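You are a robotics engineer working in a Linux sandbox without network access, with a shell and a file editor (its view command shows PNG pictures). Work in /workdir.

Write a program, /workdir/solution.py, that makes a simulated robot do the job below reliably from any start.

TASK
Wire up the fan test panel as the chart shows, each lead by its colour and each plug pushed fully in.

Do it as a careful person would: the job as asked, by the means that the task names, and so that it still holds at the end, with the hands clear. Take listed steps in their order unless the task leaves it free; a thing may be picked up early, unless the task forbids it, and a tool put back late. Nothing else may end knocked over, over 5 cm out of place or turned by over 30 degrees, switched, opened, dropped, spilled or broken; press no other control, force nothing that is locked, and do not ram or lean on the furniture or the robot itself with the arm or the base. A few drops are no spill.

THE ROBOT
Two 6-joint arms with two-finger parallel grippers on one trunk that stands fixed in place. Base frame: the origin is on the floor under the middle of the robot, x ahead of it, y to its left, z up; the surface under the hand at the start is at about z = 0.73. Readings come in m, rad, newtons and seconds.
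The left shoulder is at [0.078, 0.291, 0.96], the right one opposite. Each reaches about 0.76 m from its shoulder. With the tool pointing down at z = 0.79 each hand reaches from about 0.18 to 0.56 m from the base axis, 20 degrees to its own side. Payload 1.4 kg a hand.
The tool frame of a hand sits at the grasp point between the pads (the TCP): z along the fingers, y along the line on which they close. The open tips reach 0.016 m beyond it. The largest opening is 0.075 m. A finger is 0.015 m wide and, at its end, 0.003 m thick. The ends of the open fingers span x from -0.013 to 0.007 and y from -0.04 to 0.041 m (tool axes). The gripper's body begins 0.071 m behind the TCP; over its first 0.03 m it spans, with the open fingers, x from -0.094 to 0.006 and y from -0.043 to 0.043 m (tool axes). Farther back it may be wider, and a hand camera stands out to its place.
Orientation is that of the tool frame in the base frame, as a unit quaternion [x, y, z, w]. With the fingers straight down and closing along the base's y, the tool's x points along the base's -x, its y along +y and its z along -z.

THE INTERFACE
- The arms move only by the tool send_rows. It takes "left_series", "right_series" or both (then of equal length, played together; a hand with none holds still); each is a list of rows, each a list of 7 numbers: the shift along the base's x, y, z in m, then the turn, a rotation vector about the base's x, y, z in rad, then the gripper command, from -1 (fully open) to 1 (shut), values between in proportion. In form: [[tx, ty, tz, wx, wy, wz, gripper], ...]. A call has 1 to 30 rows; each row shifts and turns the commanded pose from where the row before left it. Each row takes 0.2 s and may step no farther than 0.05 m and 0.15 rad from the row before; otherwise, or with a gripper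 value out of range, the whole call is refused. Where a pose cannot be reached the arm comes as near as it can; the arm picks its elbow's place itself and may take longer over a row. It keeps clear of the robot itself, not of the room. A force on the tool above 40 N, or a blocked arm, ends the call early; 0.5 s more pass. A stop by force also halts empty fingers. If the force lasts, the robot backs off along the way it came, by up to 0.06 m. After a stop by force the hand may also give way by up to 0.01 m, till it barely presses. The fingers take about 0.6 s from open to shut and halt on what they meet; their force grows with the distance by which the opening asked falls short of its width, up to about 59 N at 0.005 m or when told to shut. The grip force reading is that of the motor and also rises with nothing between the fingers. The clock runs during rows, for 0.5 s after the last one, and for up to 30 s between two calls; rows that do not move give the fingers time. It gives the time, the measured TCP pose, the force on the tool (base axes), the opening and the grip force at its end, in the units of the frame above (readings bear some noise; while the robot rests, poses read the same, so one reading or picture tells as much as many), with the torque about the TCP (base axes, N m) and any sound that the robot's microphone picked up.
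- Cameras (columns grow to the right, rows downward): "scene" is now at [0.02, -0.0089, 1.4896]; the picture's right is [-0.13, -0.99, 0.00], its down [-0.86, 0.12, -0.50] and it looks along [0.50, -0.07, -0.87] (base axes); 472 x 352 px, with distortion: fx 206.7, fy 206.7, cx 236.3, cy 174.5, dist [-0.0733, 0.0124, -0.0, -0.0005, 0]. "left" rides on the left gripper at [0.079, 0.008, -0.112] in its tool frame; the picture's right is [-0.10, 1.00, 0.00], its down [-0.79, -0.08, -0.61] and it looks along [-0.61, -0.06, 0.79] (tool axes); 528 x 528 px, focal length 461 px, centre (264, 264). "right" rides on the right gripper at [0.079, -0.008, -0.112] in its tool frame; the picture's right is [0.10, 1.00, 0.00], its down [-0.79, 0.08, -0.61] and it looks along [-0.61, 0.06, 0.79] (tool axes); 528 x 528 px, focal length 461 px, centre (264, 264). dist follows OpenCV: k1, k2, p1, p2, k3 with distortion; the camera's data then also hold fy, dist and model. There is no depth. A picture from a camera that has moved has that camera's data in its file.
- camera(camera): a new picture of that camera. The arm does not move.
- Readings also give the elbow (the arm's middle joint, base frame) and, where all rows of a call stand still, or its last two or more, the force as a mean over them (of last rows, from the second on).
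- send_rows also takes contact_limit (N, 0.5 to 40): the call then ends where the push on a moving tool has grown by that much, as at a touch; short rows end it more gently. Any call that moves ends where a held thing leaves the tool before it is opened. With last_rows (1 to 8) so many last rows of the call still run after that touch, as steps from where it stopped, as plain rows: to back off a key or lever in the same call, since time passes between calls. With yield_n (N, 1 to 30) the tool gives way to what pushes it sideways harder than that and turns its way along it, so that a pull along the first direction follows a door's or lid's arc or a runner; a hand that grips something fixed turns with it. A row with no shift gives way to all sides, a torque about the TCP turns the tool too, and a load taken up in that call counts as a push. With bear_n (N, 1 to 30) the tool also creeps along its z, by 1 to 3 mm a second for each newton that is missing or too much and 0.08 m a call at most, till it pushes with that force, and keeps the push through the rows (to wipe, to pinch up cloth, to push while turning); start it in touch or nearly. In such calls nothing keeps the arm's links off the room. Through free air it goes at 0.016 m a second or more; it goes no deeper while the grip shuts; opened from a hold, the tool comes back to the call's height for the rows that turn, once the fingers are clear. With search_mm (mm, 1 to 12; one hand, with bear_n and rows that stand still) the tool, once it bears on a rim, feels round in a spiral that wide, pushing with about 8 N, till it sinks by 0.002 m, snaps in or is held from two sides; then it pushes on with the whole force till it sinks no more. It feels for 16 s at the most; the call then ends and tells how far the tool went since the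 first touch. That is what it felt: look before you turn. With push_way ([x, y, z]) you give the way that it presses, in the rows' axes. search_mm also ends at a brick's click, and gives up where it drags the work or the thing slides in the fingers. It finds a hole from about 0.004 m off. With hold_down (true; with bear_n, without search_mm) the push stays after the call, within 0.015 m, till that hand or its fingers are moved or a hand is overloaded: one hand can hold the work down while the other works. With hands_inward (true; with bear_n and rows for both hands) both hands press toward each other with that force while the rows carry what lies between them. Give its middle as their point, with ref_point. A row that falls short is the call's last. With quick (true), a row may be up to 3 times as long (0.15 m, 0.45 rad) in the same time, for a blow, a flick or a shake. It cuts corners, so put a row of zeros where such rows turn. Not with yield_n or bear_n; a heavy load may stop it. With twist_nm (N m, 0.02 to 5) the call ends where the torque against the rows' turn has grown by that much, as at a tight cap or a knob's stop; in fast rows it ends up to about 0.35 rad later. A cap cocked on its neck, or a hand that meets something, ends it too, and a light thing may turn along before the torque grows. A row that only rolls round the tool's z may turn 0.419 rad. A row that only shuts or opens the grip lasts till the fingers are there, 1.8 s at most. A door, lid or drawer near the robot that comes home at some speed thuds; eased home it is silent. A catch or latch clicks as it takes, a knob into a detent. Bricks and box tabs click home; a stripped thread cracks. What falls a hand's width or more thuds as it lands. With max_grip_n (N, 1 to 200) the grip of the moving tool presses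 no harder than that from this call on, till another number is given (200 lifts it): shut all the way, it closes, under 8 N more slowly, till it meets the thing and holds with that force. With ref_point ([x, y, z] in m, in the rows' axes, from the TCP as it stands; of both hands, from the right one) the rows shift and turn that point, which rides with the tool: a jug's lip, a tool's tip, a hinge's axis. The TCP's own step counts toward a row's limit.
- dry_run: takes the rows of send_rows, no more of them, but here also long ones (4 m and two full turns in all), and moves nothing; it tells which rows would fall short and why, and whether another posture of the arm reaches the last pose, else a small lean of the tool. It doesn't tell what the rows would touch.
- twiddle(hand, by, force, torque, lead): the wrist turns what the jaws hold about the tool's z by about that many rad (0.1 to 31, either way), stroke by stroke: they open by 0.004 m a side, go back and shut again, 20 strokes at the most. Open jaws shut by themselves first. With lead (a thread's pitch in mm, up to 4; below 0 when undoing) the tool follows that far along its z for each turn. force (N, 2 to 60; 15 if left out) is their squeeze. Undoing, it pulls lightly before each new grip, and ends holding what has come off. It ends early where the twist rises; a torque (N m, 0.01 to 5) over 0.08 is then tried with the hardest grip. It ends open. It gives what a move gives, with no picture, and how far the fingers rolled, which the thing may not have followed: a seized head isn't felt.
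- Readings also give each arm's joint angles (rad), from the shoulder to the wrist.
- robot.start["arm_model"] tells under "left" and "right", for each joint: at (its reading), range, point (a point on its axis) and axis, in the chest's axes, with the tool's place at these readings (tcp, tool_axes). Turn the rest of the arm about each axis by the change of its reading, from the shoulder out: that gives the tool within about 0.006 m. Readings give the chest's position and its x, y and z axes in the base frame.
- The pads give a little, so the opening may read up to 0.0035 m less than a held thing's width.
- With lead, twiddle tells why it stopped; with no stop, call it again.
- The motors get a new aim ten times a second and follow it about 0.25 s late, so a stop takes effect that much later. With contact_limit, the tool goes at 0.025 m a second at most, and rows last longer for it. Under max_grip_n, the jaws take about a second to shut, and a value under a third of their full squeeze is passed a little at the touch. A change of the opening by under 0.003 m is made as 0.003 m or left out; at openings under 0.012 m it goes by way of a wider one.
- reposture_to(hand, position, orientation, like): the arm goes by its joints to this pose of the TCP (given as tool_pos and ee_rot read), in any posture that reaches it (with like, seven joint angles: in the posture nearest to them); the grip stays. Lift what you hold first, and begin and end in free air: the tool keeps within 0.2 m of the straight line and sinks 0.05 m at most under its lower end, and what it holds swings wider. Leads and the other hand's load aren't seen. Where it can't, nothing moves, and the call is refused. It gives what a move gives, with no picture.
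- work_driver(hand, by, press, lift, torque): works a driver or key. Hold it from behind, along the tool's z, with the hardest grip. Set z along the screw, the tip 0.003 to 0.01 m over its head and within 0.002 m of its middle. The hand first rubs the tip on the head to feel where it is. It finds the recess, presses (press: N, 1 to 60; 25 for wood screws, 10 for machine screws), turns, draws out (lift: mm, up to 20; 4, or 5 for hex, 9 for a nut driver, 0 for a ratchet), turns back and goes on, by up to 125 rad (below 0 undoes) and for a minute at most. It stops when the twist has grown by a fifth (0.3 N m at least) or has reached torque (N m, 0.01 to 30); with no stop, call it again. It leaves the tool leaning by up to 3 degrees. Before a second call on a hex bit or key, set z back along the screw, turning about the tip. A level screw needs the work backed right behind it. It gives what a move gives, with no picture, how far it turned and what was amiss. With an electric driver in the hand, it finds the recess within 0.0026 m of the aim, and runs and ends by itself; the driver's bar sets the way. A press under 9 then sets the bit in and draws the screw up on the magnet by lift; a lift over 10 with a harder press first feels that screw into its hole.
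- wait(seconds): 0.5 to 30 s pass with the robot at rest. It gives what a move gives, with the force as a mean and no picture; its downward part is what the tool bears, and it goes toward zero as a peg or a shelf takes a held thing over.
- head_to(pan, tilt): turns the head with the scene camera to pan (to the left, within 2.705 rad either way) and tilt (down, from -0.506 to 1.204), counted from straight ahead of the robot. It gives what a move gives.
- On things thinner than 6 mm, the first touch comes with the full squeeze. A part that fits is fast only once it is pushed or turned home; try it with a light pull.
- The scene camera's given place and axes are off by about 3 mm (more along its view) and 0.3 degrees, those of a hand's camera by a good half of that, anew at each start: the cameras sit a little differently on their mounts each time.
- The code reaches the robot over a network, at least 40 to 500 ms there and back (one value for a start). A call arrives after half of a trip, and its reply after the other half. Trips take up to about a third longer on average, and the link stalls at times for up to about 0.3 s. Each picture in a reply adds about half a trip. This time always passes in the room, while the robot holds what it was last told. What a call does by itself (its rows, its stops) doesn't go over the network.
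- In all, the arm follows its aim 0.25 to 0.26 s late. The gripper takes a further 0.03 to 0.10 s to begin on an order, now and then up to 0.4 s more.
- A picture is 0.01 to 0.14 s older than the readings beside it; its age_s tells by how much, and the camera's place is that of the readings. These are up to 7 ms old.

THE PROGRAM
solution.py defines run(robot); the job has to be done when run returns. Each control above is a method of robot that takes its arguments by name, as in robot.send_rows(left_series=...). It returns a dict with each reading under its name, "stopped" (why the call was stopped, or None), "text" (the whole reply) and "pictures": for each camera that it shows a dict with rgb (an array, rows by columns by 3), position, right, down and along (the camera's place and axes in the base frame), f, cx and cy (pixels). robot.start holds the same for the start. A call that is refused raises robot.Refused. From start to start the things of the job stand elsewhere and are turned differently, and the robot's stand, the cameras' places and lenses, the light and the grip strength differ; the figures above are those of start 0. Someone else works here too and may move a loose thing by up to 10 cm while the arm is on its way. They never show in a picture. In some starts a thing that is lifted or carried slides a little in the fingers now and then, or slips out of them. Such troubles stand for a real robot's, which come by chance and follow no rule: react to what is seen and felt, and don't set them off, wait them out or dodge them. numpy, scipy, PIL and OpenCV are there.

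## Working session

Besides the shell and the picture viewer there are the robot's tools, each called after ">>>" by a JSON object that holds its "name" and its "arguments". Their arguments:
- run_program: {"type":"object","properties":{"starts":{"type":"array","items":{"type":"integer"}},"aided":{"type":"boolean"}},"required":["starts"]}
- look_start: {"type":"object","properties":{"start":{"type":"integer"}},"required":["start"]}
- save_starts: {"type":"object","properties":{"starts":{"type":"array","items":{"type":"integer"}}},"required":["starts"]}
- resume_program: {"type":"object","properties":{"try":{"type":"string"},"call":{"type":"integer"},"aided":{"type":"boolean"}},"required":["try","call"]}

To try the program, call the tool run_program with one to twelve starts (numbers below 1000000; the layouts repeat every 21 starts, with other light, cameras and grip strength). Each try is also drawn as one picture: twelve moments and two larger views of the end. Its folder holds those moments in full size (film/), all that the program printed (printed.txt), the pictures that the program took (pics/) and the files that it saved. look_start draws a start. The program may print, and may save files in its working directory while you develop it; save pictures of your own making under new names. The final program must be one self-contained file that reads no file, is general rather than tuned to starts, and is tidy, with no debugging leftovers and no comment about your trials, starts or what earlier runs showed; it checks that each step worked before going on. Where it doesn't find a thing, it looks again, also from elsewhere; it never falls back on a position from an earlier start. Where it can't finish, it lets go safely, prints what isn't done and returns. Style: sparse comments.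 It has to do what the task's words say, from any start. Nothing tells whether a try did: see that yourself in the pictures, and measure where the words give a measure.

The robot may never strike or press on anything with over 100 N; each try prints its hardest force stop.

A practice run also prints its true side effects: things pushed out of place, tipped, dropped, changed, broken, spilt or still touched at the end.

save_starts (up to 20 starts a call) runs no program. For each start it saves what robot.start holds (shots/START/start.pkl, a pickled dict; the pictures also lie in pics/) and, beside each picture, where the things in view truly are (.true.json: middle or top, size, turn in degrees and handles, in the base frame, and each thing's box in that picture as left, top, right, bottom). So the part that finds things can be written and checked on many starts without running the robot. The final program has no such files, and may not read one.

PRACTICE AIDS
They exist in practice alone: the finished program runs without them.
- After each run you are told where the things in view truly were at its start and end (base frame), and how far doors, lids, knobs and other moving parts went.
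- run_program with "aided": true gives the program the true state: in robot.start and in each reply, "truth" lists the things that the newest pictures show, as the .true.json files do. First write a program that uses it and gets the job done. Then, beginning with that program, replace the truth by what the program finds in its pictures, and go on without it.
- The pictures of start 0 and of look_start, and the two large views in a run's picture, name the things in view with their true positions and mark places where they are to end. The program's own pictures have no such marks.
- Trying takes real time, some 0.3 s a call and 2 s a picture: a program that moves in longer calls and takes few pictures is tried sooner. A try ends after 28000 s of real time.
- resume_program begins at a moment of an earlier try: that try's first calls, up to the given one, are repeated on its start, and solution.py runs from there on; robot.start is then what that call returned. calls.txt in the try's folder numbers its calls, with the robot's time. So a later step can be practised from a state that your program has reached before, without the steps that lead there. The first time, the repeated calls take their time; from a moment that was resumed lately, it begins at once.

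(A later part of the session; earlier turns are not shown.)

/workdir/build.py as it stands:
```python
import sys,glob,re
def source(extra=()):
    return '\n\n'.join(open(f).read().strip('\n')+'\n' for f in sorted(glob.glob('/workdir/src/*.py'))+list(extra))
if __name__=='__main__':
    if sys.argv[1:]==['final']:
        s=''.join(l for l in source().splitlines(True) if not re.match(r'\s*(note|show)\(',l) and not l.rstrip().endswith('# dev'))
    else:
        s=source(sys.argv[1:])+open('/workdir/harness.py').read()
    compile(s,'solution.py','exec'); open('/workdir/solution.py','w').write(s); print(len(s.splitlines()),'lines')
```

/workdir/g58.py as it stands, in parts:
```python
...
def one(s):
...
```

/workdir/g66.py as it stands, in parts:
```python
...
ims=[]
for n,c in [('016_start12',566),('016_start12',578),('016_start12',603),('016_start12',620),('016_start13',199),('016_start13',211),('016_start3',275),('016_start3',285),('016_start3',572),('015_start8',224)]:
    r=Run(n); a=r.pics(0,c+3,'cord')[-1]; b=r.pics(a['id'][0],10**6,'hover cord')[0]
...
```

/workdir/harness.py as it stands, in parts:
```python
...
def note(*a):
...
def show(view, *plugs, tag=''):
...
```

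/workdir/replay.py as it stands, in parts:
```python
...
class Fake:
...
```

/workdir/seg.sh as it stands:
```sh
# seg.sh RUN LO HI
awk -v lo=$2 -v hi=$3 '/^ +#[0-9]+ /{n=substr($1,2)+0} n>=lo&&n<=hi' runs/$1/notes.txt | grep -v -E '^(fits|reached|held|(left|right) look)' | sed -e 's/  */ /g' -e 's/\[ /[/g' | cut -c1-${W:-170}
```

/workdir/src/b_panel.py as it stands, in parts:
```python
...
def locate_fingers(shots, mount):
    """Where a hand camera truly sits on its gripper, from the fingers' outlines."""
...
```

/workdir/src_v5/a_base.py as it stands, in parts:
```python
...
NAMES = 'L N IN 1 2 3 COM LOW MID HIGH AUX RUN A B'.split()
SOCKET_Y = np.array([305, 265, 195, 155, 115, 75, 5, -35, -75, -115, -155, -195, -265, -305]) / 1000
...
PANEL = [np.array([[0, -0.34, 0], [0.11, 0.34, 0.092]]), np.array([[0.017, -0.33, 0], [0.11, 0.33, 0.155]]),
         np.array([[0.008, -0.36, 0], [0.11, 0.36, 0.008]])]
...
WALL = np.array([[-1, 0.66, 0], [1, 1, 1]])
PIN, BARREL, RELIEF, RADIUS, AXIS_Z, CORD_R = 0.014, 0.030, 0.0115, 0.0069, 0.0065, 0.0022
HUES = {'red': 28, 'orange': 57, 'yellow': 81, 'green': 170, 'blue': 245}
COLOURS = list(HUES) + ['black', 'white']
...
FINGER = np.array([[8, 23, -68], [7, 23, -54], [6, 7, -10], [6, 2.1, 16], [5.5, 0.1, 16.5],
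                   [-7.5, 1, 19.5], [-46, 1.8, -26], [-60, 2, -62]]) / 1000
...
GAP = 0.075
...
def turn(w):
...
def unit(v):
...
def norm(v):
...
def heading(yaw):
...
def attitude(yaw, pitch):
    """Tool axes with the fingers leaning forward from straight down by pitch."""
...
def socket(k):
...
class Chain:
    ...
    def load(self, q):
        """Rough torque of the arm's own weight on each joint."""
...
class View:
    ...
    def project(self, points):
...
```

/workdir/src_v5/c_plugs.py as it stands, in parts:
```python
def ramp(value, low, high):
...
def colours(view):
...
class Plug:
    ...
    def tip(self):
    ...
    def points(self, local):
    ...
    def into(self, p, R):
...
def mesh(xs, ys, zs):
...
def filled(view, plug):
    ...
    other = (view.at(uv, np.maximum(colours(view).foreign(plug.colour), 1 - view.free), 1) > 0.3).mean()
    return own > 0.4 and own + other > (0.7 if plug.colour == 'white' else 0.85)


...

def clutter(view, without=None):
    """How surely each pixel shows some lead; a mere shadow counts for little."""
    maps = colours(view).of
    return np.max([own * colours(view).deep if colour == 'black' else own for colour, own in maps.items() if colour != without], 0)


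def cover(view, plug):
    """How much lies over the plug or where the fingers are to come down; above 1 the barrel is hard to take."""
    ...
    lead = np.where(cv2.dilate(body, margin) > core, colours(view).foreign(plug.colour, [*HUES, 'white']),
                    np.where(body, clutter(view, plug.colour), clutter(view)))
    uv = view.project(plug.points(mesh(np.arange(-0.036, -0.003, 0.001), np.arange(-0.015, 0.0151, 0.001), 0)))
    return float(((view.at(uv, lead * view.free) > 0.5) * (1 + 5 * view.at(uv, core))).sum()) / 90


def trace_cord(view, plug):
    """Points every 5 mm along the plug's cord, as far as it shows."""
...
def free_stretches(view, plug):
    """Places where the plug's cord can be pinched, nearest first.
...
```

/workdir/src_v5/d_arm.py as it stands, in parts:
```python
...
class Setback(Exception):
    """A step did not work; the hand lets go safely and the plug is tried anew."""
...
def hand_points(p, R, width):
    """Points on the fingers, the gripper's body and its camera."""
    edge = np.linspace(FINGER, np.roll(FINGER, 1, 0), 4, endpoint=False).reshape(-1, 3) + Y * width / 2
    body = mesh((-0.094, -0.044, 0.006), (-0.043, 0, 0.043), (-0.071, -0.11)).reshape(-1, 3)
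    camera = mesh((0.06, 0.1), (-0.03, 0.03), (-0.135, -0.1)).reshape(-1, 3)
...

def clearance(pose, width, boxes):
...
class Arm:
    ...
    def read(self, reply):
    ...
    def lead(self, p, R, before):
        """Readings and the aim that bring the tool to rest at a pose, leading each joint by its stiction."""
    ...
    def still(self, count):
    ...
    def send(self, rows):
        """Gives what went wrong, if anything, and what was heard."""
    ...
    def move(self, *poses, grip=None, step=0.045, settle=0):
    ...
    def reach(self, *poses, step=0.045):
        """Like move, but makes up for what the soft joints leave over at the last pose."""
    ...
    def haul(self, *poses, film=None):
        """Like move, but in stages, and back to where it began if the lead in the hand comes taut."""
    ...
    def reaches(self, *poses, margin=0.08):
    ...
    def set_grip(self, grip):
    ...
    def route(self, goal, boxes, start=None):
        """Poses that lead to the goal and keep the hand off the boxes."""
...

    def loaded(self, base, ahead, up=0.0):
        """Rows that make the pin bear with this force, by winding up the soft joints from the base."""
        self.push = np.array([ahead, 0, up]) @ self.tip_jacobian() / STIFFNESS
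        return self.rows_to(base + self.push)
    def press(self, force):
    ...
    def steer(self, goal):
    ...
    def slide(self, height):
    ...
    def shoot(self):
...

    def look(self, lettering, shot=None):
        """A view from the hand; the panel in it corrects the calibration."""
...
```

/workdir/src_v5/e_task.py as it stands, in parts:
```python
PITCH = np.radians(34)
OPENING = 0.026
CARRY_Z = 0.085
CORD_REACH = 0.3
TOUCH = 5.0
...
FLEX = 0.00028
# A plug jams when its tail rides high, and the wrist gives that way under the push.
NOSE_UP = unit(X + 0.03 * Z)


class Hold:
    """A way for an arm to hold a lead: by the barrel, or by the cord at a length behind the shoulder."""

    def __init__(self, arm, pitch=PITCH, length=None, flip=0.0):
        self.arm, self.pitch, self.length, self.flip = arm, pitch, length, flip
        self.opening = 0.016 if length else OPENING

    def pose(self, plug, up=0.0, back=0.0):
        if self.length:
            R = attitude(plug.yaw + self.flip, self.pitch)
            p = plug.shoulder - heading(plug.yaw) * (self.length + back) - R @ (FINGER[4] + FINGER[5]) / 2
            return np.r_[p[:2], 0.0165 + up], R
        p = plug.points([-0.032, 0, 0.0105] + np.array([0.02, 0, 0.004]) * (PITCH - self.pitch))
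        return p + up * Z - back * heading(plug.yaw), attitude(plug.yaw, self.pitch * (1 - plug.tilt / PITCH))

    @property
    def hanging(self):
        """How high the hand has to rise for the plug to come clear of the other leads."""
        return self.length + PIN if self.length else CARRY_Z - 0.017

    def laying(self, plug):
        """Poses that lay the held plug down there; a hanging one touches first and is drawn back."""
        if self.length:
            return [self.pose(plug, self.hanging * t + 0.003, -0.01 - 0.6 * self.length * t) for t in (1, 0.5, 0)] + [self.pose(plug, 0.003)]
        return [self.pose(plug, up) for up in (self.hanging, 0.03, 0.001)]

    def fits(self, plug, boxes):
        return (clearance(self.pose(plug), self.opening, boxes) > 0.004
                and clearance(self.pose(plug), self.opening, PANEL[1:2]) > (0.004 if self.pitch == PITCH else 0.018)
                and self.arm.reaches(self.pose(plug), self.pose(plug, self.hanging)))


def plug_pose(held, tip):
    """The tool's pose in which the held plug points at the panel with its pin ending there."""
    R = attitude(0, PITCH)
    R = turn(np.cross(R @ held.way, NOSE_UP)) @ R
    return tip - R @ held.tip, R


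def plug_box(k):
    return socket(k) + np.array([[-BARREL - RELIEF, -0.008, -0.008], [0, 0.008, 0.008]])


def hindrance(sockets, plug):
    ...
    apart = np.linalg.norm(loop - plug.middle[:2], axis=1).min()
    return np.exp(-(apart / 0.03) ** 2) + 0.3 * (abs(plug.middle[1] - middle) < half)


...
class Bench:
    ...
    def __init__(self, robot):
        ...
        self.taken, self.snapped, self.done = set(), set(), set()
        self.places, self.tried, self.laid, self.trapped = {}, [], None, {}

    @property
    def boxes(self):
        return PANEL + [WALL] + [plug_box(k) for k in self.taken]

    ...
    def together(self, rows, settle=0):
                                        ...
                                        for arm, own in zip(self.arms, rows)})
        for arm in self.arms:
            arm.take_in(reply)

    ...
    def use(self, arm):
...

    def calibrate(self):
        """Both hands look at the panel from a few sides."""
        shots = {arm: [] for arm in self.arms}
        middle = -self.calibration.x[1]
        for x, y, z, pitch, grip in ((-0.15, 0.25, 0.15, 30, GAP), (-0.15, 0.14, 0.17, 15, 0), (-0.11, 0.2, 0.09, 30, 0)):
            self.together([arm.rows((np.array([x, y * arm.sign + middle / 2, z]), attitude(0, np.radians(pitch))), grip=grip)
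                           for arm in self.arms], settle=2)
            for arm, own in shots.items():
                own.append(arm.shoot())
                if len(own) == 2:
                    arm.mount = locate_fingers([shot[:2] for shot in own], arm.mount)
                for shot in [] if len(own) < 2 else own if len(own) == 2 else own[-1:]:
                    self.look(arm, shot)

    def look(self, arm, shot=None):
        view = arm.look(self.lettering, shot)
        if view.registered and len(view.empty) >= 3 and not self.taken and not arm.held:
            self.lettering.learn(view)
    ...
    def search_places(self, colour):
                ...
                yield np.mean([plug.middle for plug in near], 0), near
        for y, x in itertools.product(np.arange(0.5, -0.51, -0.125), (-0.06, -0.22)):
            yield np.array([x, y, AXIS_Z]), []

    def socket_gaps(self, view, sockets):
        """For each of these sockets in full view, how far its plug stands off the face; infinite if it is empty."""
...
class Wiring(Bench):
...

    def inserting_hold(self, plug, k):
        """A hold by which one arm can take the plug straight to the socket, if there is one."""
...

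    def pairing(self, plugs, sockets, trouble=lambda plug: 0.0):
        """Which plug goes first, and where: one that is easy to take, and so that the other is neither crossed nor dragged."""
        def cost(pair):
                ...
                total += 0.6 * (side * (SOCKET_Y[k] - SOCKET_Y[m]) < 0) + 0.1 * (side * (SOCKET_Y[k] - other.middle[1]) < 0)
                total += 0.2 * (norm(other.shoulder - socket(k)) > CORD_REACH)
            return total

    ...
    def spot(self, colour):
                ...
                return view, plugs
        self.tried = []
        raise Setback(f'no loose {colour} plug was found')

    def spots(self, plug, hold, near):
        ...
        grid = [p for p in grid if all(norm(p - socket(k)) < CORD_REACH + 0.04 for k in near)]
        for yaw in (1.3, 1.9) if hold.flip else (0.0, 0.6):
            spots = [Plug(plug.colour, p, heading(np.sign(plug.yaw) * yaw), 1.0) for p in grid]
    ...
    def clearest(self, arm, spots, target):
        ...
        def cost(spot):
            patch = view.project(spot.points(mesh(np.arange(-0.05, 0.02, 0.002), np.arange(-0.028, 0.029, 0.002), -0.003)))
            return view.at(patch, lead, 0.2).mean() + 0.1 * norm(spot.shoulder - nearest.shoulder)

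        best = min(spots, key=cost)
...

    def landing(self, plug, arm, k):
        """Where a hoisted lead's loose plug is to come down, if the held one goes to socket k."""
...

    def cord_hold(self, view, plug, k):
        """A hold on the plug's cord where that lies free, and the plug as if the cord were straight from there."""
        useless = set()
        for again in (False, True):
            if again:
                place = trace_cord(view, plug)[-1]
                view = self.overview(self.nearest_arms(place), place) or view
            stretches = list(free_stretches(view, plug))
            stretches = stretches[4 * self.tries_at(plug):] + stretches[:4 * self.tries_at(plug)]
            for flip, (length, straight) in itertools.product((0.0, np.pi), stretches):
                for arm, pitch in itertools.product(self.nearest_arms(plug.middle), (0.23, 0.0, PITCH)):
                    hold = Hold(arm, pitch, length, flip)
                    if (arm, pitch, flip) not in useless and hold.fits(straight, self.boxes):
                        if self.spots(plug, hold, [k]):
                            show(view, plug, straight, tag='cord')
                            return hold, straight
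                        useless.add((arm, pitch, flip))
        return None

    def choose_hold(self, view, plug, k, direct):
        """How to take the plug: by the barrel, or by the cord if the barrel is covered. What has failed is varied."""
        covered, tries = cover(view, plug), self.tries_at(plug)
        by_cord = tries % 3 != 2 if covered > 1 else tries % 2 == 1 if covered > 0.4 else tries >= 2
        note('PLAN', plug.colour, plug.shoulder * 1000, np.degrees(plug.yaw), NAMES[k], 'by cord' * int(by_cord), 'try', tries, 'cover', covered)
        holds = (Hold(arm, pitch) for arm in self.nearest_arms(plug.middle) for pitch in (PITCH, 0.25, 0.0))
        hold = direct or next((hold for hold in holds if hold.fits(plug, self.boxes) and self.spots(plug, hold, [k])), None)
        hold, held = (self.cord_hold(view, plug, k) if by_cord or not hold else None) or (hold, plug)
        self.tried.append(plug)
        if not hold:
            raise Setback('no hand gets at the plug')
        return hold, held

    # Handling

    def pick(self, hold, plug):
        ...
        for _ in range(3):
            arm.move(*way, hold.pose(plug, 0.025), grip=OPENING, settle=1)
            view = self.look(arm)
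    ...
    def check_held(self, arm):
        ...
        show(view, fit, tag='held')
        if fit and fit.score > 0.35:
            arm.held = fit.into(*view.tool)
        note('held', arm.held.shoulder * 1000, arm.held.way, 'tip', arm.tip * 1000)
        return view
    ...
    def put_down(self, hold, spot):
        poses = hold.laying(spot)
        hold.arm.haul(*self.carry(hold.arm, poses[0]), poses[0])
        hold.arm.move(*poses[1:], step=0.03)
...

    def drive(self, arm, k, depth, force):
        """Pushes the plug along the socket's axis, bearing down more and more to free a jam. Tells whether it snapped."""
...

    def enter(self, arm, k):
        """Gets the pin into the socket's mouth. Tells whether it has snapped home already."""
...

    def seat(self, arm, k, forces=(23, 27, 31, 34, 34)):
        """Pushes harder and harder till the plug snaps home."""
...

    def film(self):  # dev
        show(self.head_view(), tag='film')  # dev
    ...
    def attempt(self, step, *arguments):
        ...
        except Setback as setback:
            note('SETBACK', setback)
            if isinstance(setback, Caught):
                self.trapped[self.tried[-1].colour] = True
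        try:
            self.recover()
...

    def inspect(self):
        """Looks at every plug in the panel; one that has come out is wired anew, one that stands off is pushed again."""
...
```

```bash
cd /workdir && python3 - <<'E'
import re
p='src/e_task.py'; s=open(p).read()
def rep(a,b,cnt=1):
    global s
    assert s.count(a)==cnt,(s.count(a),a)
    s=s.replace(a,b)
def block(start,end,new):
    global s
    i=s.index(start); j=s.index(end,i); s=s[:i]+new+s[j:]

block('class Hold:','def plug_pose',''' class Hold:
    """A way for an arm to hold a lead: by the barrel, or by the cord at a length behind the shoulder.

    skew is the hand's yaw against the plug's; the pads turn the plug into line as they shut.
    """

    def __init__(self, arm, pitch=PITCH, skew=0.0, length=None):
        self.arm, self.pitch, self.skew, self.length = arm, pitch, skew, length
        self.opening = 0.016 if length else OPENING

    @property
    def shut(self):
        return Hold(self.arm, self.pitch, np.pi * round(self.skew / np.pi), self.length)

    def pose(self, plug, up=0.0, back=0.0):
        shift = up * Z - back * heading(plug.yaw)
        if self.length:
            R = attitude(plug.yaw + self.skew, self.pitch)
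            p = plug.shoulder - heading(plug.yaw) * self.length - R @ (FINGER[4] + FINGER[5]) / 2
            return np.r_[p[:2], 0.014] + shift, R
        offset = np.array([-0.017, 0, 0.0105]) + np.array([0.02, 0, 0.004]) * (PITCH - self.pitch)
        p = plug.points(turn(Z * self.skew) @ offset - X * BARREL / 2)
        return p + shift, attitude(plug.yaw + self.skew, self.pitch * (1 - np.cos(self.skew) * plug.tilt / PITCH))

    @property
    def hanging(self):
        """How high the hand has to rise for the plug to come clear of the other leads."""
        return self.length + PIN if self.length else CARRY_Z - 0.017

    def laying(self, plug):
        """Poses that lay the held plug down there; a hanging one touches first and is drawn back."""
        if self.length:
            return [self.pose(plug, self.hanging * t + 0.005, -0.01 - 0.6 * self.length * t) for t in (1, 0.5, 0)] + [self.pose(plug, 0.005)]
        return [self.pose(plug, up) for up in (self.hanging, 0.03, 0.001)]

    def fits(self, plug, boxes):
        return (min(clearance(self.pose(plug, up), self.opening, boxes) for up in (0, 0.015)) > 0.004
                and clearance(self.pose(plug), self.opening, PANEL[1:2]) > (0.004 if self.pitch == PITCH else 0.018)
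                and self.arm.reaches(self.pose(plug), self.pose(plug, self.hanging)))


'''.lstrip(' '))
rep('''def plug_box(k):
    return socket(k) + np.array([[-BARREL - RELIEF, -0.008, -0.008], [0, 0.008, 0.008]])
''','''def plug_boxes(k):
    """Boxes round a wired plug's barrel and its stiff tail."""
    return [socket(k) + np.array([[-length, -half, -half], [0, half, half]]) for length, half in ((BARREL, RADIUS), (0.05, 0.0035))]


def overhung(k, plug):
    """How nearly a plug in this socket would have its cord hang over a loose plug."""
    return np.exp(-((plug.middle[1] - SOCKET_Y[k]) / 0.04) ** 2) * ramp(plug.middle[0], -0.16, -0.1)
''')
rep("    return np.exp(-(apart / 0.03) ** 2) + 0.3 * (abs(plug.middle[1] - middle) < half)\n",
    "    beside = plug.middle[0] > -0.075 and abs(plug.middle[1] - SOCKET_Y[sockets]).min() < 0.08\n"
    "    return max(np.exp(-(apart / 0.03) ** 2), 0.6 * beside) + 0.3 * (abs(plug.middle[1] - middle) < half)\n")
rep("PANEL + [WALL] + [plug_box(k) for k in self.taken]","PANEL + [WALL] + [box for k in self.taken for box in plug_boxes(k)]")
rep("        self.places, self.tried, self.laid, self.trapped = {}, [], None, {}\n",
    "        self.places, self.tried, self.laid, self.trapped = {}, [], None, {}\n        self.failures, self.pulls = 0, []\n")
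block('    def calibrate(self):','    def look(self',''' '''.strip()+'''    def calibrate(self):
        """Both hands look at the panel from several sides, till each has made it out three times."""
        shots = {arm: [] for arm in self.arms}
        middle = -self.calibration.x[1]
        for count, (x, y, z, pitch) in enumerate(FIRST_LOOKS):
            self.together([arm.rows((np.array([x, y * arm.sign + middle / 2, z]), attitude(0, np.radians(pitch))), grip=GAP * (count == 0))
                           for arm in self.arms], settle=2)
            for arm, own in shots.items():
                own.append(arm.shoot())
                if count == 1:
                    arm.mount = locate_fingers([shot[:2] for shot in own], arm.mount)
                if count:
                    own[:] = [shot for shot in own[::-1] if not self.look(arm, shot).registered]
            if all(count + 1 - len(own) >= 3 for own in shots.values()):
                return

''')
rep("NOSE_UP = unit(X + 0.03 * Z)\n",'''NOSE_UP = unit(X + 0.03 * Z)
# Pushes in the order they are tried: the force ahead, the shares of it that bear down, the sway sideways.
PUSHES = [(23, np.linspace(-0.04, 0.24, 6), 0), (21, np.linspace(0.1, 0.4, 12), 3.5), (27, [0.15] * 3, 0),
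          (22, np.linspace(0.2, -0.2, 12), 3.5), (31, [0.2] * 3, 0), (34, [0.05] * 3, 0)]
FIRST_LOOKS = [(-0.15, 0.25, 0.15, 30), (-0.15, 0.14, 0.17, 15), (-0.11, 0.2, 0.09, 30), (-0.15, 0.22, 0.17, 15),
               (-0.15, 0.28, 0.17, 20), (-0.15, 0.17, 0.16, 25), (-0.15, 0.26, 0.17, 15), (-0.15, 0.195, 0.17, 20)]
''')
rep('''        for y, x in itertools.product(np.arange(0.5, -0.51, -0.125), (-0.06, -0.22)):
            yield np.array([x, y, AXIS_Z]), []
''','''        for y, x in itertools.product(np.arange(0.5, -0.51, -0.125), (-0.06, -0.22)):
            if all(abs(y - SOCKET_Y[k]) < 0.42 for k in self.taken.intersection(self.sockets(colour))):
                yield np.array([x, y, AXIS_Z]), []
''')
block('    def inserting_hold(','    def pairing(','''    def inserting_hold(self, plug, k, skews=(0.0,)):
        """A hold by which one arm can take the plug straight to the socket, if there is one."""
        arms = [arm for arm in self.nearest_arms((plug.middle + socket(k)) / 2) if self.can_insert(arm, k)]
        holds = (Hold(arm, PITCH, skew) for skew in skews for arm in sorted(arms, key=lambda arm: arm.parked))
        return next((hold for hold in holds if hold.fits(plug, self.boxes)), None)

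''')
rep("                total += 0.2 * (norm(other.shoulder - socket(k)) > CORD_REACH)\n",
    "                total += 0.2 * (norm(other.shoulder - socket(k)) > CORD_REACH) + 0.8 * overhung(k, other)\n")
rep("        for yaw in (1.3, 1.9) if hold.flip else (0.0, 0.6):","        hold = hold.shut\n        for yaw in (1.3, 1.9) if hold.skew else (0.0, 0.6):")
rep("            return view.at(patch, lead, 0.2).mean() + 0.1 * norm(spot.shoulder - nearest.shoulder)\n",
    "            own = sum(overhung(k, spot) for k in self.taken.intersection(self.sockets(spot.colour)))\n"
    "            return view.at(patch, lead, 0.2).mean() + 0.1 * norm(spot.shoulder - nearest.shoulder) + 0.1 * own\n")
block('    def cord_hold(','    # Handling','''    def cord_hold(self, view, plug, k):
        """A hold on the plug's cord where that lies free, and the plug as if the cord were straight from there."""
        useless = set()
        for again in (False, True):
            if again:
                place = trace_cord(view, plug)[-1]
                view = self.overview(self.nearest_arms(place), place) or view
            stretches = list(free_stretches(view, plug))
            first = 3 * self.failures % max(len(stretches), 1)
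            for skew, (length, straight) in itertools.product((0.0, 0.5, -0.5, np.pi), stretches[first:] + stretches[:first]):
                for arm, pitch in itertools.product(self.nearest_arms(plug.middle), (0.23, 0.0, PITCH)):
                    hold = Hold(arm, pitch, skew, length)
                    if (arm, pitch, hold.shut.skew) not in useless and hold.fits(straight, self.boxes):
                        if self.spots(plug, hold, [k]):
                            show(view, plug, straight, tag='cord')
                            return hold, straight
                        useless.add((arm, pitch, hold.shut.skew))
        return None

    def choose_hold(self, view, plug, k, direct):
        """How to take the plug: by the barrel, or by the cord if the barrel is covered. What has failed is varied."""
        covered, tries = cover(view, plug), self.failures
        by_cord = tries % 3 != 2 if covered > 1 else tries % 2 == 1 if covered > 0.4 else tries % 3 == 2
        note('PLAN', plug.colour, plug.shoulder * 1000, np.degrees(plug.yaw), NAMES[k], 'by cord' * int(by_cord), 'try', tries, 'cover', covered)
        holds = (Hold(arm, pitch, skew) for skew in SKEWS + (np.pi,) for arm in self.nearest_arms(plug.middle) for pitch in (PITCH, 0.25, 0.0))
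        hold = direct or next((hold for hold in holds if hold.fits(plug, self.boxes) and self.spots(plug, hold, [k])), None)
        hold, held = (self.cord_hold(view, plug, k) if by_cord or not hold else None) or (hold, plug)
        self.tried.append(plug)
        if not hold:
            raise Setback('no hand gets at the plug')
        note('HOLD', hold.arm.side, hold.pitch, hold.skew, hold.length)
        return hold, held

''')
rep("OPENING = 0.026\n","OPENING = 0.026\nSKEWS = 0.0, 0.3, -0.3\n")
rep('''        if fit and fit.score > 0.35:
            arm.held = fit.into(*view.tool)
''','''        if not fit or fit.score < 0.52:
            raise Setback('the plug sits badly in the fingers')
        arm.held = fit.into(*view.tool)
''')
rep("        poses = hold.laying(spot)\n","        poses = hold.shut.laying(spot)\n")
block('    def drive(self','    def enter(self','''    def drive(self, arm, k, depth, force, shares=PUSHES[0][1], sway=0.0):
        """Pushes the plug along the socket's axis, rocking it to free a jam. Tells whether it snapped."""
        base, rest = (arm.lead(*plug_pose(arm.held, socket(k) + X * x), arm.q)[0] for x in (depth + FLEX * force, depth))
        rows = [row for n, share in enumerate(shares) for row in arm.loaded(base, force, sway * np.sin(n * np.pi / 3), -share * force)]
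        return 'snap' in arm.send(rows + arm.loaded(rest, 1.0) + arm.still(1))[1]

    def touch(self, arm, goal):
        """Sets the pin on the face at the goal."""
        aim = goal
        for tolerance in (0.0016, 0.002, 0.0025, 0.004):
            self.check_held(arm)
            if abs((attitude(0, PITCH) @ arm.held.way)[2]) > 0.25:
                raise Setback('the plug has turned in the fingers')
            arm.steer(aim)
            arm.press(TOUCH)
            view = self.check_held(arm)
            note('touch', (arm.tip - goal) * 1000)
            off = arm.tip[1] - goal[1]
            if view.registered and abs(off) < tolerance:
                arm.slide(goal[2])
                return view
            aim = aim - 0.3 * Y * np.clip(off, -0.003, 0.003)
            arm.press(0.0)
        raise Setback('the pin cannot be aimed')

''')
block('    def seat(self','    def film(self','''    def seat(self, arm, k):
        """Pushes in one way after another till the plug snaps home."""
        for push in PUSHES:
            snapped = self.drive(arm, k, 0.01, *push)
            off = arm.tip - socket(k)
            note('seat', push[0], 'tip', off * 1000, 'snap' * snapped)
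            if snapped or off[0] < 0.003 or norm(off[1:]) > 0.009:
                break
        return snapped

    def insert(self, arm, k):
        snapped = self.enter(arm, k) or self.seat(arm, k)
        note('RESULT', NAMES[k], snapped)
        if not snapped and arm.tip[0] < 0.007:
            raise Setback('the plug did not go in')
        self.taken.add(k)
        if snapped:
            self.snapped.add(k)
        self.let_go(arm)
        if not snapped:
            self.inspect([k])

    def inserting_arm(self, k):
        return next((arm for arm in self.nearest_arms(socket(k)) if self.can_insert(arm, k)), self.nearest_arms(socket(k))[0])

    def take_wired(self, arm, k, gap=0.0):
        """Takes hold of a plug that sits in its socket."""
        plug = Plug(self.chart[k], socket(k) - X * gap, X)
        p, R = Hold(arm).pose(plug)
        self.use(arm)
        arm.move(*arm.route((p + [-0.02, 0, 0.045], R), self.boxes), grip=OPENING - 0.002, settle=1)
        self.look(arm)
        arm.reach((p + R @ [0.008, 0, -0.02], R), (p, R), step=0.015)
        own = plug.into(*arm.pose)
        arm.set_grip(0)
        if not 0.0105 < arm.width < 0.0133:
            self.let_go(arm)
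            raise Setback('the fingers missed the wired plug')
        arm.held = arm.grasped = Plug(plug.colour, own.shoulder * [1, 0, 1], own.way)

    def pull_out(self, arm, k):
        self.pulls.append(k)
        for force in range(6, 31, 4):
            base = arm.lead(*plug_pose(arm.held, socket(k) + X * (0.011 - FLEX * force)), arm.q)[0]
            arm.send(arm.loaded(base, -force, 0.0, 0.1 * force) + arm.still(1))
            note('pull', force, 'tip', (arm.tip - socket(k)) * 1000)
            if arm.tip[0] < -0.003 - FLEX * force:
                self.vacate(k)
                arm.move(self.approach(arm, k)[0])
                return self.check_held(arm)
        arm.move(plug_pose(arm.held, socket(k) + X * PIN))
        self.let_go(arm)
        raise Setback('the plug does not come out')

    def vacate(self, k):
        self.taken, self.snapped, self.done = (own - {k} for own in (self.taken, self.snapped, self.done))

    def push_home(self, k, gap):
        """Pushes a plug that sticks once more. If that is no help, a cord may be caught behind it, so it is laid down anew."""
        arm = self.inserting_arm(k)
        self.take_wired(arm, k, gap)
        before = arm.tip[0]
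        if self.seat(arm, k) or k in self.snapped and arm.tip[0] < before + 0.002 and gap < 0.0035:
            self.snapped.add(k)
            self.done.add(k)
        elif self.pulls.count(k) < 2:
            self.pull_out(arm, k)
            raise Setback('the plug does not go home')
        self.let_go(arm)

    def hoist(self, arm, start, landing):
        note('HOIST', landing.colour, landing.shoulder * 1000)
        arm.haul(*hoisting(arm, start, landing.middle[1]), film=self.film)
        self.places[landing.colour], self.trapped[landing.colour] = [landing], False

    def draw_out(self, colour):
        """Frees a lead's buried loose plug: the wired one is pulled out, lifted high and put back."""
        k, = self.taken.intersection(self.sockets(colour))
        arm, self.tried = self.inserting_arm(k), []
        start = next((plug.middle[1] for plug in self.places[colour] if abs(plug.middle[1] - SOCKET_Y[k]) < 0.2), SOCKET_Y[k])
        note('DRAW', colour, start * 1000)
        landing = self.landing(colour, start, arm, k)
        if not landing:
            raise Setback('the lead cannot be lifted')
        self.take_wired(arm, k)
        self.pull_out(arm, k)
        self.hoist(arm, start, landing)
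        self.insert(arm, k)

    def advance(self, colour):
        """One step with a lead: a plug goes into its socket, or to a place from which it can."""
        view, plugs = self.spot(colour)
        free = self.free_sockets(colour)
        plug, k = self.pairing(plugs, free, lambda plug: 0.5 * min(cover(view, plug), 2) + 0.3 * self.tries_at(plug))
        if self.laid and self.laid[1] in free:
            plug, k = next(((plug, self.laid[1]) for plug in plugs if norm(plug.middle - self.laid[0].middle) < 0.05), (plug, k))
        self.trapped.setdefault(colour, any(self.traps(self.chart[m], colour) for m in self.taken))
        direct, self.laid = self.inserting_hold(plug, k, SKEWS), None
        hold, held = self.choose_hold(view, plug, k, direct)
        spot = None if hold is direct else self.handy_spot(plug, hold, k)
        lift = self.trapped[colour] and len(free) == 2 and not hold.length and not hold.shut.skew
        landing = lift and self.landing(colour, plug.middle[1], hold.arm, k)
        (self.pinch if hold.length else self.pick)(hold, held)
        self.places[colour].remove(plug)
        if landing:
            self.hoist(hold.arm, plug.middle[1], landing)
        if spot:
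            note('MOVE', colour, NAMES[k], 'by cord' if hold.length else 'by barrel', spot.shoulder * 1000)
            self.put_down(hold, spot)
            self.laid = spot, k
        else:
            self.insert(hold.arm, k)
        self.failures = 0

    def wire(self, colour):
        steps = self.failures = 0
        for _ in range(16):
            free = len(self.free_sockets(colour))
            if not free:
                return
            if free == 1 and steps >= 6:
                steps = self.failures = 0
                self.attempt(self.draw_out, colour)
            else:
                self.attempt(self.advance, colour)
                steps = (steps + 1) * (free == len(self.free_sockets(colour)))

''')
block('    def landing(self','    def cord_hold','''    def landing(self, colour, start, arm, k):
        """Where a hoisted lead's loose plug is to come down, if the held one goes to socket k."""
        spots = [Plug(colour, np.array([-0.1, y, AXIS_Z]), X, 1.0) for y in SOCKET_Y[k] + np.arange(-0.2, 0.21, 0.02)]
        spots = [spot for spot in spots if hoisting(arm, start, spot.middle[1])]
        other, = set(self.sockets(colour)) - {k}
        return self.clearest(arm, self.handy(spots, other), socket(k) - 0.1 * X) if spots else None

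''')
rep('''            note('SETBACK', setback)
            if isinstance(setback, Caught):
''','''            note('SETBACK', setback)
            self.failures += 1
            if isinstance(setback, Caught) and self.tried:
''')
block('    def inspect(self','        for arm in self.arms:\n            self.attempt(self.park','''    def inspect(self, sockets):
        """Looks at the plugs in these sockets; one that has come out is wired anew, one that stands off is pushed again."""
        gaps = {}
        for k, aside in itertools.product(sockets, (0.02, -0.02, 0.05)):
            if k not in gaps:
                place = socket(k) - 0.04 * X - aside * Y
                view = self.attempt(self.overview, self.nearest_arms(place), place)
                gaps = {**(self.socket_gaps(view, sockets) if view else {}), **gaps}
                show(view, tag='inspect') if view else None  # dev
        for k in sockets:
            if gaps.get(k) == np.inf:
                self.vacate(k)
            elif k in self.snapped and gaps.get(k, 0) < 0.0023:
                self.done.add(k)
            elif k not in self.done:
                note('PUSH AGAIN', NAMES[k], gaps.get(k))
                self.attempt(self.push_home, k, max(gaps.get(k, 0.003), 0))

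    def work(self):
        self.find_panel()
        self.calibrate()
        order = self.order()
        note('ORDER', order)
        for _ in range(4):
            for colour in order:
                if self.free_sockets(colour) and self.taken:
                    self.attempt(self.refresh)
                self.wire(colour)
            self.inspect(sorted(self.taken))
            if len(self.done) == len(NAMES):
                break
''')
open(p,'w').write(s)

p='src/d_arm.py'; s=open(p).read()
rep("def loaded(self, base, ahead, up=0.0):","def loaded(self, base, ahead, aside=0.0, up=0.0):")
rep("np.array([ahead, 0, up])","np.array([ahead, aside, up])")
rep("    edge = np.linspace(FINGER, np.roll(FINGER, 1, 0), 4, endpoint=False).reshape(-1, 3) + Y * width / 2\n",
    "    edge = np.linspace(FINGER, np.roll(FINGER, 1, 0), 6, endpoint=False).reshape(-1, 3) + Y * width / 2\n")
open(p,'w').write(s)

p='src/c_plugs.py'; s=open(p).read()
rep("    return own > 0.4 and own + other > (0.7 if plug.colour == 'white' else 0.85)\n",
    "    return own > 0.4 and (plug.score > 0.85 or own + other > (0.7 if plug.colour == 'white' else 0.85))\n")
rep("""    return float(((view.at(uv, lead * view.free) > 0.5) * (1 + 5 * view.at(uv, core))).sum()) / 90
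""","""    # A cord of its own colour cannot be told from the barrel, but shows ahead of it.
    ahead = mesh(np.arange(0.002, 0.02, 0.001), np.arange(-0.012, 0.0121, 0.001), 0).reshape(-1, 3)
    ahead = plug.points(ahead[(abs(ahead[:, 1]) > 0.0035) | (ahead[:, 0] > 0.016) | (plug.colour in HUES)])
    own = view.at(view.project(ahead[ahead[:, 0] < -0.004]), clutter(view, [plug.colour]) * view.free) > 0.5
    return float(((view.at(uv, lead * view.free) > 0.5) * (1 + 5 * view.at(uv, core))).sum() + 3 * own.sum()) / 90
""")
rep('''def clutter(view, without=None):
    """How surely each pixel shows some lead; a mere shadow counts for little."""
    maps = colours(view).of
    return np.max([own * colours(view).deep if colour == 'black' else own for colour, own in maps.items() if colour != without], 0)
''','''def clutter(view, among=COLOURS):
    """How surely each pixel shows one of these leads; a mere shadow counts for little."""
    return np.max([colours(view).of[colour] * (colours(view).deep if colour == 'black' else 1) for colour in among], 0)
''')
rep("clutter(view, plug.colour), clutter(view))","clutter(view, set(COLOURS) - {plug.colour}), clutter(view))")
open(p,'w').write(s)
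E
python3 build.py && python3 undefined.py; cat g59.py
```

```text
1979 lines
undefined set()
unknown attrs set()
unused {'__getattr__'}
import time
from look import *
import replay
for s in range(12):
    rb=Fake(f'/workdir/runs/014_start{s}'); H=load(build.source(),rb,True)
    job=H['Wiring'](rb); job.find_panel(); job.calibrate(); t=time.time()
    order=job.order(); out=[]
    for n,c in enumerate(order):
        ps=job.places[c][:2]; plug,k=job.pairing(ps,job.free_sockets(c)); d=job.inserting_hold(plug,k)
        tr=any(job.traps(o,c) for o in order[:n]); w=''
        if tr:
            arm=d.arm if d else job.nearest_arms(plug.middle)[0]
            ys=[y for y in SOCKET_Y[k]+np.arange(-.2,.21,.04) if H['hoisting'](arm,plug.middle[1],y)]
            hs=[H['hoisting'](arm,plug.middle[1],y) for y in ys]
            w=' T'+(' %d..%d top %s from %s'%(ys[0]*1000,ys[-1]*1000,sorted({round(h[1][0][2],2) for h in hs}),round(hs[0][1][0][1]*1000)) if ys else ' NONE')
        out.append('%s(%s>%s %s%s)'%(c[:3],'L' if plug.middle[1]==max(p.middle[1] for p in ps) else 'R',NAMES[k],d.arm.side[0] if d else '-',w))
    print(s,(job.calibration.x[:2]*1000).round(),*out,round(time.time()-t))
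```

```bash
cd /workdir && cat > ed.py <<'E'
class Ed:
    def __init__(s,p): s.p='/workdir/src/'+p; s.s=open(s.p).read()
    def rep(s,a,b,cnt=1):
        assert s.s.count(a)==cnt,(s.s.count(a),a); s.s=s.s.replace(a,b)
    def block(s,start,end,new):
        i=s.s.index(start); j=s.s.index(end,i); s.s=s.s[:i]+new+s.s[j:]
    def save(s): open(s.p,'w').write(s.s)
E
python3 - <<'E'
from ed import Ed
e=Ed('e_task.py')
e.block('    def wire(self','    def film(self','''    def wire(self, colour):
        self.steps = self.failures = 0
        for _ in range(16):
            free = len(self.free_sockets(colour))
            if not free or self.steps > 8:
                return
            if free == 1 and self.steps >= 6:
                self.attempt(self.draw_out, colour)
                self.steps = self.failures = 0
            else:
                self.steps += 1
                self.attempt(self.advance, colour)

''')
e.rep("        self.failures, self.pulls = 0, []\n","        self.steps, self.failures, self.pulls = 0, 0, []\n")
e.rep("        self.tried = []\n        raise Setback(f'no loose","        self.tried, self.steps = [], self.steps + 2\n        raise Setback(f'no loose")
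e.rep("        self.taken.add(k)\n","        self.taken.add(k)\n        self.steps = 0\n")
e.rep("""        gaps = {}
        for k, aside in""","""        gaps, self.done = {}, self.done - set(sockets)
        for k, aside in""")
e.rep("            elif k not in self.done:\n","            else:\n")
e.save()
E
cat > g76.py <<'E'
import time
from look import *
for name in ['015_start0','015_start1','015_start7','015_start8']+['016_start%d'%s for s in (2,3,4,5,6,9,10,12,13,14,15)]:
    rb=Fake('/workdir/runs/'+name); H=load(build.source(),rb,True)
    job=H['Wiring'](rb); job.find_panel(); job.calibrate(); t=time.time()
    order=job.order(); out=[]
    for n,c in enumerate(order):
        ps=job.places[c][:2]; plug,k=job.pairing(ps,job.free_sockets(c)); d=job.inserting_hold(plug,k)
        tr=any(job.traps(o,c) for o in order[:n])
        out.append('%s(%s>%s %s%s)'%(c[:3],'L' if plug.middle[1]==max(p.middle[1] for p in ps) else 'R',NAMES[k],d.arm.side[0] if d else '-',' T'*int(tr)))
    print(name[9:],rb.n,(job.calibration.x[:2]*1000).round(),*out,round(time.time()-t))
E
python3 g76.py
```

```text
0 12 [560.  -5.] bla(L>RUN r) whi(R>LOW r) gre(L>3 l) red(R>IN l) yel(L>2 l) blu(R>COM r T) ora(L>AUX r) 1
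1 12 [485. -48.] bla(R>B r) whi(R>LOW r) gre(L>3 l) red(R>IN l) yel(L>2 l) blu(R>COM r T) ora(L>AUX r) 2
7 12 [553. 149.] bla(R>B r) whi(R>LOW l) gre(R>HIGH l) red(L>L l) yel(L>2 l) blu(R>COM l T) ora(L>A -) 1
8 12 [556.  60.] bla(L>RUN r) red(L>L l) whi(R>LOW r) gre(L>3 l) yel(L>2 l) blu(R>COM r T) ora(L>AUX r) 2
2 12 [558.   7.] bla(L>RUN r) whi(L>1 l) gre(L>3 l) red(R>IN l) yel(L>2 l) blu(R>COM r T) ora(R>A r) 2
3 12 [554. 147.] bla(L>RUN l) whi(R>LOW l) gre(R>HIGH l) yel(L>2 l) red(L>L l) blu(L>N l T) ora(L>AUX r) 2
4 12 [557.  68.] bla(L>RUN r) whi(R>LOW r) gre(R>HIGH l) red(L>L l) yel(L>2 l) blu(R>COM r T) ora(L>AUX r) 2
5 12 [544. 153.] bla(L>RUN l) whi(L>1 l) gre(L>3 l) red(L>L l) yel(L>2 l) blu(R>COM l T) ora(L>AUX r) 1
6 12 [546.  50.] bla(L>RUN r) whi(L>1 l) gre(R>HIGH l) red(R>IN l) blu(R>COM r T) ora(L>AUX r) yel(L>2 l) 2
9 12 [498.  61.] bla(L>RUN r) whi(R>LOW r) gre(R>HIGH l) yel(L>2 l) red(L>L l) blu(R>COM r T) ora(R>A r) 2
10 12 [498.  44.] red(L>L l) bla(R>B r) whi(R>LOW r) gre(R>HIGH l) yel(L>2 l) blu(R>COM r T) ora(R>A r) 1
12 12 [561.  52.] bla(L>RUN r) whi(L>1 l) gre(L>3 l) yel(L>2 l) red(L>L l) blu(R>COM r T) ora(L>AUX r) 1
13 12 [549.  96.] bla(L>RUN r) whi(R>LOW r) gre(R>HIGH l) yel(L>2 l) red(L>L l) blu(L>N l T) ora(L>A r) 2
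14 12 [559.  91.] red(R>IN l) bla(L>RUN r) whi(R>LOW r) gre(R>HIGH l) yel(L>2 l) blu(R>COM - T) ora(L>AUX r) 1
15 14 [550.  59.] bla(L>RUN r) whi(L>1 l) gre(R>HIGH l) yel(L>2 l) red(R>IN l) blu(R>COM r T) ora(L>AUX r) 2
```

```bash
cd /workdir && python3 build.py && python3 undefined.py; for n in 14 3 15 2; do grep -m1 '^yellow' runs/016_start$n/notes.txt | cut -c1-90; grep -m1 '^red' runs/016_start$n/notes.txt | cut -c1-90; grep '^PLAN yellow' runs/016_start$n/notes.txt | head -2; done
```

```text
1980 lines
undefined set()
unknown attrs set()
unused {'__getattr__'}
yellow [-16.   364.    20.     0.82] [-38.   430.    20.     0.78]
red [-102.    294.     30.      0.91] [-68.   234.    30.     0.91] [-194.    152.     30.
PLAN yellow [-28.67 433.33   6.85] 19.404 2  try 0 cover 0.000
PLAN yellow [-23.16 356.67   6.68] 43.013 MID  try 0 cover 0.000
yellow [-66.   396.    40.     0.93] [-24.   342.    40.     0.89]
red [-90.   214.   -10.     0.93] [-82.   282.   -10.     0.91] [-158.   290.   180.     0
PLAN yellow [-57.15 406.29   7.03] 38.384 2  try 0 cover 0.000
PLAN yellow [-30.35 350.67   6.8 ] 69.504 MID  try 0 cover 0.000
yellow [-30.   366.    10.     0.77] [-44.   432.    10.     0.69]
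red [-122.    282.     10.      0.89] [-108.    216.     20.      0.88] [-306.    238.   -
PLAN yellow [-28.63 434.83   6.98] 10.753 2  try 0 cover 0.000
PLAN yellow [-23.67 346.73   6.86] 22.167 MID  try 0 cover 0.000
yellow [-90.   394.   -10.     0.78] [-70.  460.  -10.    0.6]
red [-100.    292.      0.      0.86] [-106.    224.      0.      0.84]
PLAN yellow [-57.75 449.91   6.7 ] -17.970 2  try 0 cover 0.000
PLAN yellow [-66.58 373.41   6.44] 32.402 MID  try 0 cover 0.000
```

```bash
cd /workdir && python3 - <<'E'
from ed import Ed
e=Ed('e_task.py')
e.rep("    beside = plug.middle[0] > -0.075 and abs(plug.middle[1] - SOCKET_Y[sockets]).min() < 0.08\n","    beside = ramp(plug.middle[0], -0.09, -0.05) * ramp(abs(plug.middle[1] - SOCKET_Y[sockets]).min(), 0.09, 0.05)\n")
e.rep("0.6 * beside)","0.8 * beside)")
e.save()
E
cat > g77.py <<'E'
import time
from look import *
def setup(name,taken):
    rb=Fake('/workdir/runs/'+name); H=load(build.source(),rb,True)
    job=H['Wiring'](rb); job.find_panel(); job.calibrate(); job.taken={NAMES.index(n) for n in taken.split()}; return H,job
for name,taken,col,k,cases in (('016_start14','L IN 1 2 3 LOW HIGH RUN B','yellow','MID',[(-23,357,43),(-26,360,60),(-17,356,75),(-14,357,90),(-16,347,90),(-30,334,80)]),
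        ('016_start3','L IN 1 2 3 LOW HIGH RUN B A N COM MID','orange','AUX',[(-44,-265,0),(-30,-228,-20),(-7,-264,-40),(-34,-240,-30),(-20,-254,-30),(-150,-100,180),(-150,0,130)])):
    H,job=setup(name,taken); k=NAMES.index(k); print(job.order())
    for x,y,a in cases:
        t=time.time(); pl=H['Plug'](col,np.array([x/1e3,y/1e3,AXIS_Z]),heading(np.radians(a)),1.)
        d=job.inserting_hold(pl,k,SKEWS)
        hs=[H['Hold'](arm,p,s) for s in SKEWS+(np.pi,) for arm in job.nearest_arms(pl.middle) for p in (PITCH,.25,0.)]
        hs=[h for h in hs if h.fits(pl,job.boxes)]
        print(x,y,a,'direct',d and (d.arm.side,d.skew),[(h.arm.side[0],round(h.pitch,2),round(h.skew,1),len(job.spots(pl,h,[k]))) for h in hs[:5]],round(time.time()-t,1))
E
python3 g77.py
```

```text
('black', 'white', 'green', 'yellow', 'red', 'blue', 'orange')
-23 357 43 direct ('left', -0.3) [('l', np.float64(0.59), -0.3, 151)] 4.2
-26 360 60 direct None [] 0.1
-17 356 75 direct None [] 0.1
-14 357 90 direct None [] 0.1
-16 347 90 direct None [] 0.1
-30 334 80 direct None [] 0.1
('black', 'white', 'green', 'yellow', 'red', 'blue', 'orange')
-44 -265 0 direct ('right', 0.0) [('r', np.float64(0.59), 0.0, 141), ('l', np.float64(0.59), 0.0, 143), ('r', np.float64(0.59), 0.3, 141), ('r', np.float64(0.59), -0.3, 141), ('l', np.float64(0.59), -0.3, 143)] 12.5
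-30 -228 -20 direct ('right', 0.0) [('r', np.float64(0.59), 0.0, 141), ('l', np.float64(0.59), 0.0, 143), ('r', np.float64(0.59), 0.3, 141), ('l', np.float64(0.59), 0.3, 143), ('r', np.float64(0.59), -0.3, 141)] 14.2
-7 -264 -40 direct None [] 0.1
-34 -240 -30 direct ('right', 0.0) [('r', np.float64(0.59), 0.0, 141), ('l', np.float64(0.59), 0.0, 143), ('r', np.float64(0.59), 0.3, 141), ('l', np.float64(0.59), 0.3, 143)] 10.5
-20 -254 -30 direct None [] 0.1
-150 -100 180 direct None [('l', np.float64(0.59), 3.1, 90), ('l', 0.25, 3.1, 106), ('l', 0.0, 3.1, 94), ('r', np.float64(0.59), 3.1, 64), ('r', 0.25, 3.1, 18)] 11.7
-150 0 130 direct ('right', -0.3) [('r', np.float64(0.59), -0.3, 141), ('l', np.float64(0.59), 3.1, 90), ('l', 0.25, 3.1, 106), ('l', 0.0, 3.1, 94)] 12.5
```

```bash
cd /workdir && python3 - <<'E'
from ed import Ed
e=Ed('e_task.py')
e.rep("        self.opening = 0.016 if length else OPENING\n","        self.opening = 0.016 if length else max(OPENING, 0.02 + 0.022 * abs(np.sin(skew)))\n")
e.rep("for skew in SKEWS + (np.pi,) for arm in self.nearest_arms(plug.middle) for pitch in (PITCH, 0.25, 0.0))",
      "for skew in SKEWS + (0.6, -0.6, np.pi)\n                 for arm in self.nearest_arms(plug.middle) for pitch in (PITCH, 0.25, 0.0))")
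e.rep("hold.pose(plug, 0.025), grip=OPENING, settle=1)","hold.pose(plug, 0.025), grip=hold.opening, settle=1)")
e.save()
E
sh seg.sh 016_start2 128 136 | cut -c1-120; sh seg.sh 016_start12 260 267 | cut -c1-120; sh seg.sh 016_start14 264 269 | cut -c1-120; head -5 runs/016_start2/calls.txt; sed -n '132,134p' runs/016_start2/calls.txt | cut -c1-100
```

```text
 #128 reposture_to t=236.5 
 left at [-38. 154.87 54.67] lag [-2.55 -1.85 -2.05 4.94 -0.16 0.04] F [2.2 -0.3 -1. ] w 11.500 
seat 34 tip [11.31 -0.2 3.65] 
 #129 send_rows t=239.1 stopped in row 9 (left hand): the force on the tool passed its limit at 40 N (the readings are f
TROUBLE stopped in row 9 (left hand): the force on the tool passed its limit at 40 N (the readings are from after the st
 #130 reposture_to t=240.3 
 left at [-37.59 154.91 54.61] lag [-0.53 -2.4 -3.84 2.53 4.18 -0.01] F [-2.3 -1.3 -1. ] w 11.500 
seat 34 tip [11.67 -0.37 3.35] 
RESULT 1 False
 #131 send_rows t=241.8 
 left at [-37.48 154.95 54.69] lag [-0.9 0.06 -0.74 1.52 -0.39 0.13] F [-1.6 0.4 0.4] w 23.800 
 #132 send_rows t=243.6 
 left at [-59.52 156.09 97.18] lag [0.24 -16.21 -12.01 4.43 0.61 1.95] F [0.6 1. -4. ] w 23.800 
 #133 send_rows t=246.5 
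 left at [-288.53 467.16 296.12] lag [-5.37 8.79 -13.04 6.72 -5.36 -6.73] F [-3.1 -3.5 -4.1] w 23.800 
 #134 camera t=None 
orange [-210. -388. 10. 0.63] [-222. -324. 180. 0.47]
blue [-162. -216. 30. 0.87] [-128. -276. 30. 0.85]
yellow [-92. 380. -20. 0.79] [-72. 446. -20. 0.65]
green [-172. 88. 60. 0.79] [-122. -184. 10. 0.73]
red [-104. 280. 0. 0.86] [-112. 212. 0. 0.83]
 #135 send_rows t=254.6 
 left at [-232.66 88.64 163.84] lag [1.84 -10.59 2. -3.32 -7.91 2.48] F [4.8 -2.6 0.9] w 74.900 
 #136 camera t=None 
found green [-164.81 97.2 6.51 56.06 1. ]
PLAN green [-156.43 109.64 6.51] 56.060 3 try 0 cover 0.000
 #260 send_rows t=378.0 stopped in row 8 (right hand): the force on the tool passed its limit at 40 N (the readings are 
TROUBLE stopped in row 8 (right hand): the force on the tool passed its limit at 40 N (the readings are from after the s
 #261 reposture_to t=378.7 
 right at [-21.67 -78.76 60.32] lag [-1.19 1.35 -2.39 9.89 -0.21 0.05] F [1.8 1.1 -0.2] w 12.000 
seat 27 tip [25.3 -3.92 17.26] 
RESULT MID False
 #262 send_rows t=379.9 
 right at [-22.71 -79.01 60.05] lag [-0.29 0.32 0.85 -6.39 2.12 -0.09] F [0.6 0.3 -0.6] w 24.000 
 #263 send_rows t=381.3 
 right at [-43. -79.94 104.23] lag [0.17 -13.65 -19.04 11.56 4.09 4.67] F [1.6 0.4 -3.4] w 24.000 
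 #264 send_rows t=384.3 
 right at [-287.93 -524.18 293.84] lag [-8.9 8.03 -10.42 4.29 -9.22 -11.47] F [-3.2 4.6 -4.4] w 24.000 
 #265 camera t=None 
orange [-72. -404. 30. 0.85] [-36. -462. 30. 0.67] [-138. 14. -140. 0.4]
blue [-164. -128. -80. 1.03] [-132. -106. -100. 0.95] [-114. 36. 90. 0.31] [-190. -26. 110. 0.31]
red [-114. 204. 70. 0.98] [-82. 198. 60. 0.97] [-148. 128. -120. 0.41] [-160. -4. 0. 0.37]
 #266 send_rows t=389.4 
 left at [-155.19 196.32 164.66] lag [-11.07 4.99 4.56 -8.77 -6.48 -9.05] F [-4.8 2.1 -1. ] w 74.800 
 #267 camera t=None 
found red [-79.74 201.3 6.25 57.88 1. ] [-110.91 209.68 6.02 70.61 1. ]
PLAN red [-71.77 214. 6.21] 57.876 IN try 0 cover 0.000
 #264 send_rows t=373.4 
 left at [-40.24 115.04 54.79] lag [1.03 7.26 -0.06 0.74 5.11 2.44] F [0.6 -0.4 0.8] w 11.700 
test 2 touched 0.714 tip [7.36 -1.38 3.53] False
 #265 send_rows t=377.4 
 left at [-35.68 115.16 53.47] lag [0.4 4.07 -2.77 10.68 2.82 0.84] F [1.3 -0.5 0.1] w 11.700 snap
seat 23 tip [11.97 -1.14 2.4 ] snap
RESULT 2 True
 #266 send_rows t=378.6 
 left at [-35.99 115.08 53.01] lag [-0.51 -0.38 -0.34 -0.15 0.83 0.05] F [0.5 -0.1 -0.2] w 23.600 
 #267 send_rows t=379.7 
 left at [-56.81 116.45 97.56] lag [1.91 -11.14 -18.64 15.54 1.74 3.85] F [2.8 1.2 -3.4] w 23.600 
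 #268 send_rows t=381.8 
 left at [-97.97 365.9 169.71] lag [1.1 16.45 13.79 -3.77 7.19 -3.9 ] F [-1.2 -0.8 1.7] w 74.500 
 #269 camera t=None 
found yellow [-34.13 346.44 6.68 43.01 1. ]
PLAN yellow [-23.16 356.67 6.68] 43.013 MID try 0 cover 0.000
1 2.4 s send_rows
2 3.8 s head_to
3 4.2 s camera
4 13.3 s send_rows
5 13.7 s camera
132 243.6 s send_rows
133 246.5 s send_rows
134 247.0 s camera
```

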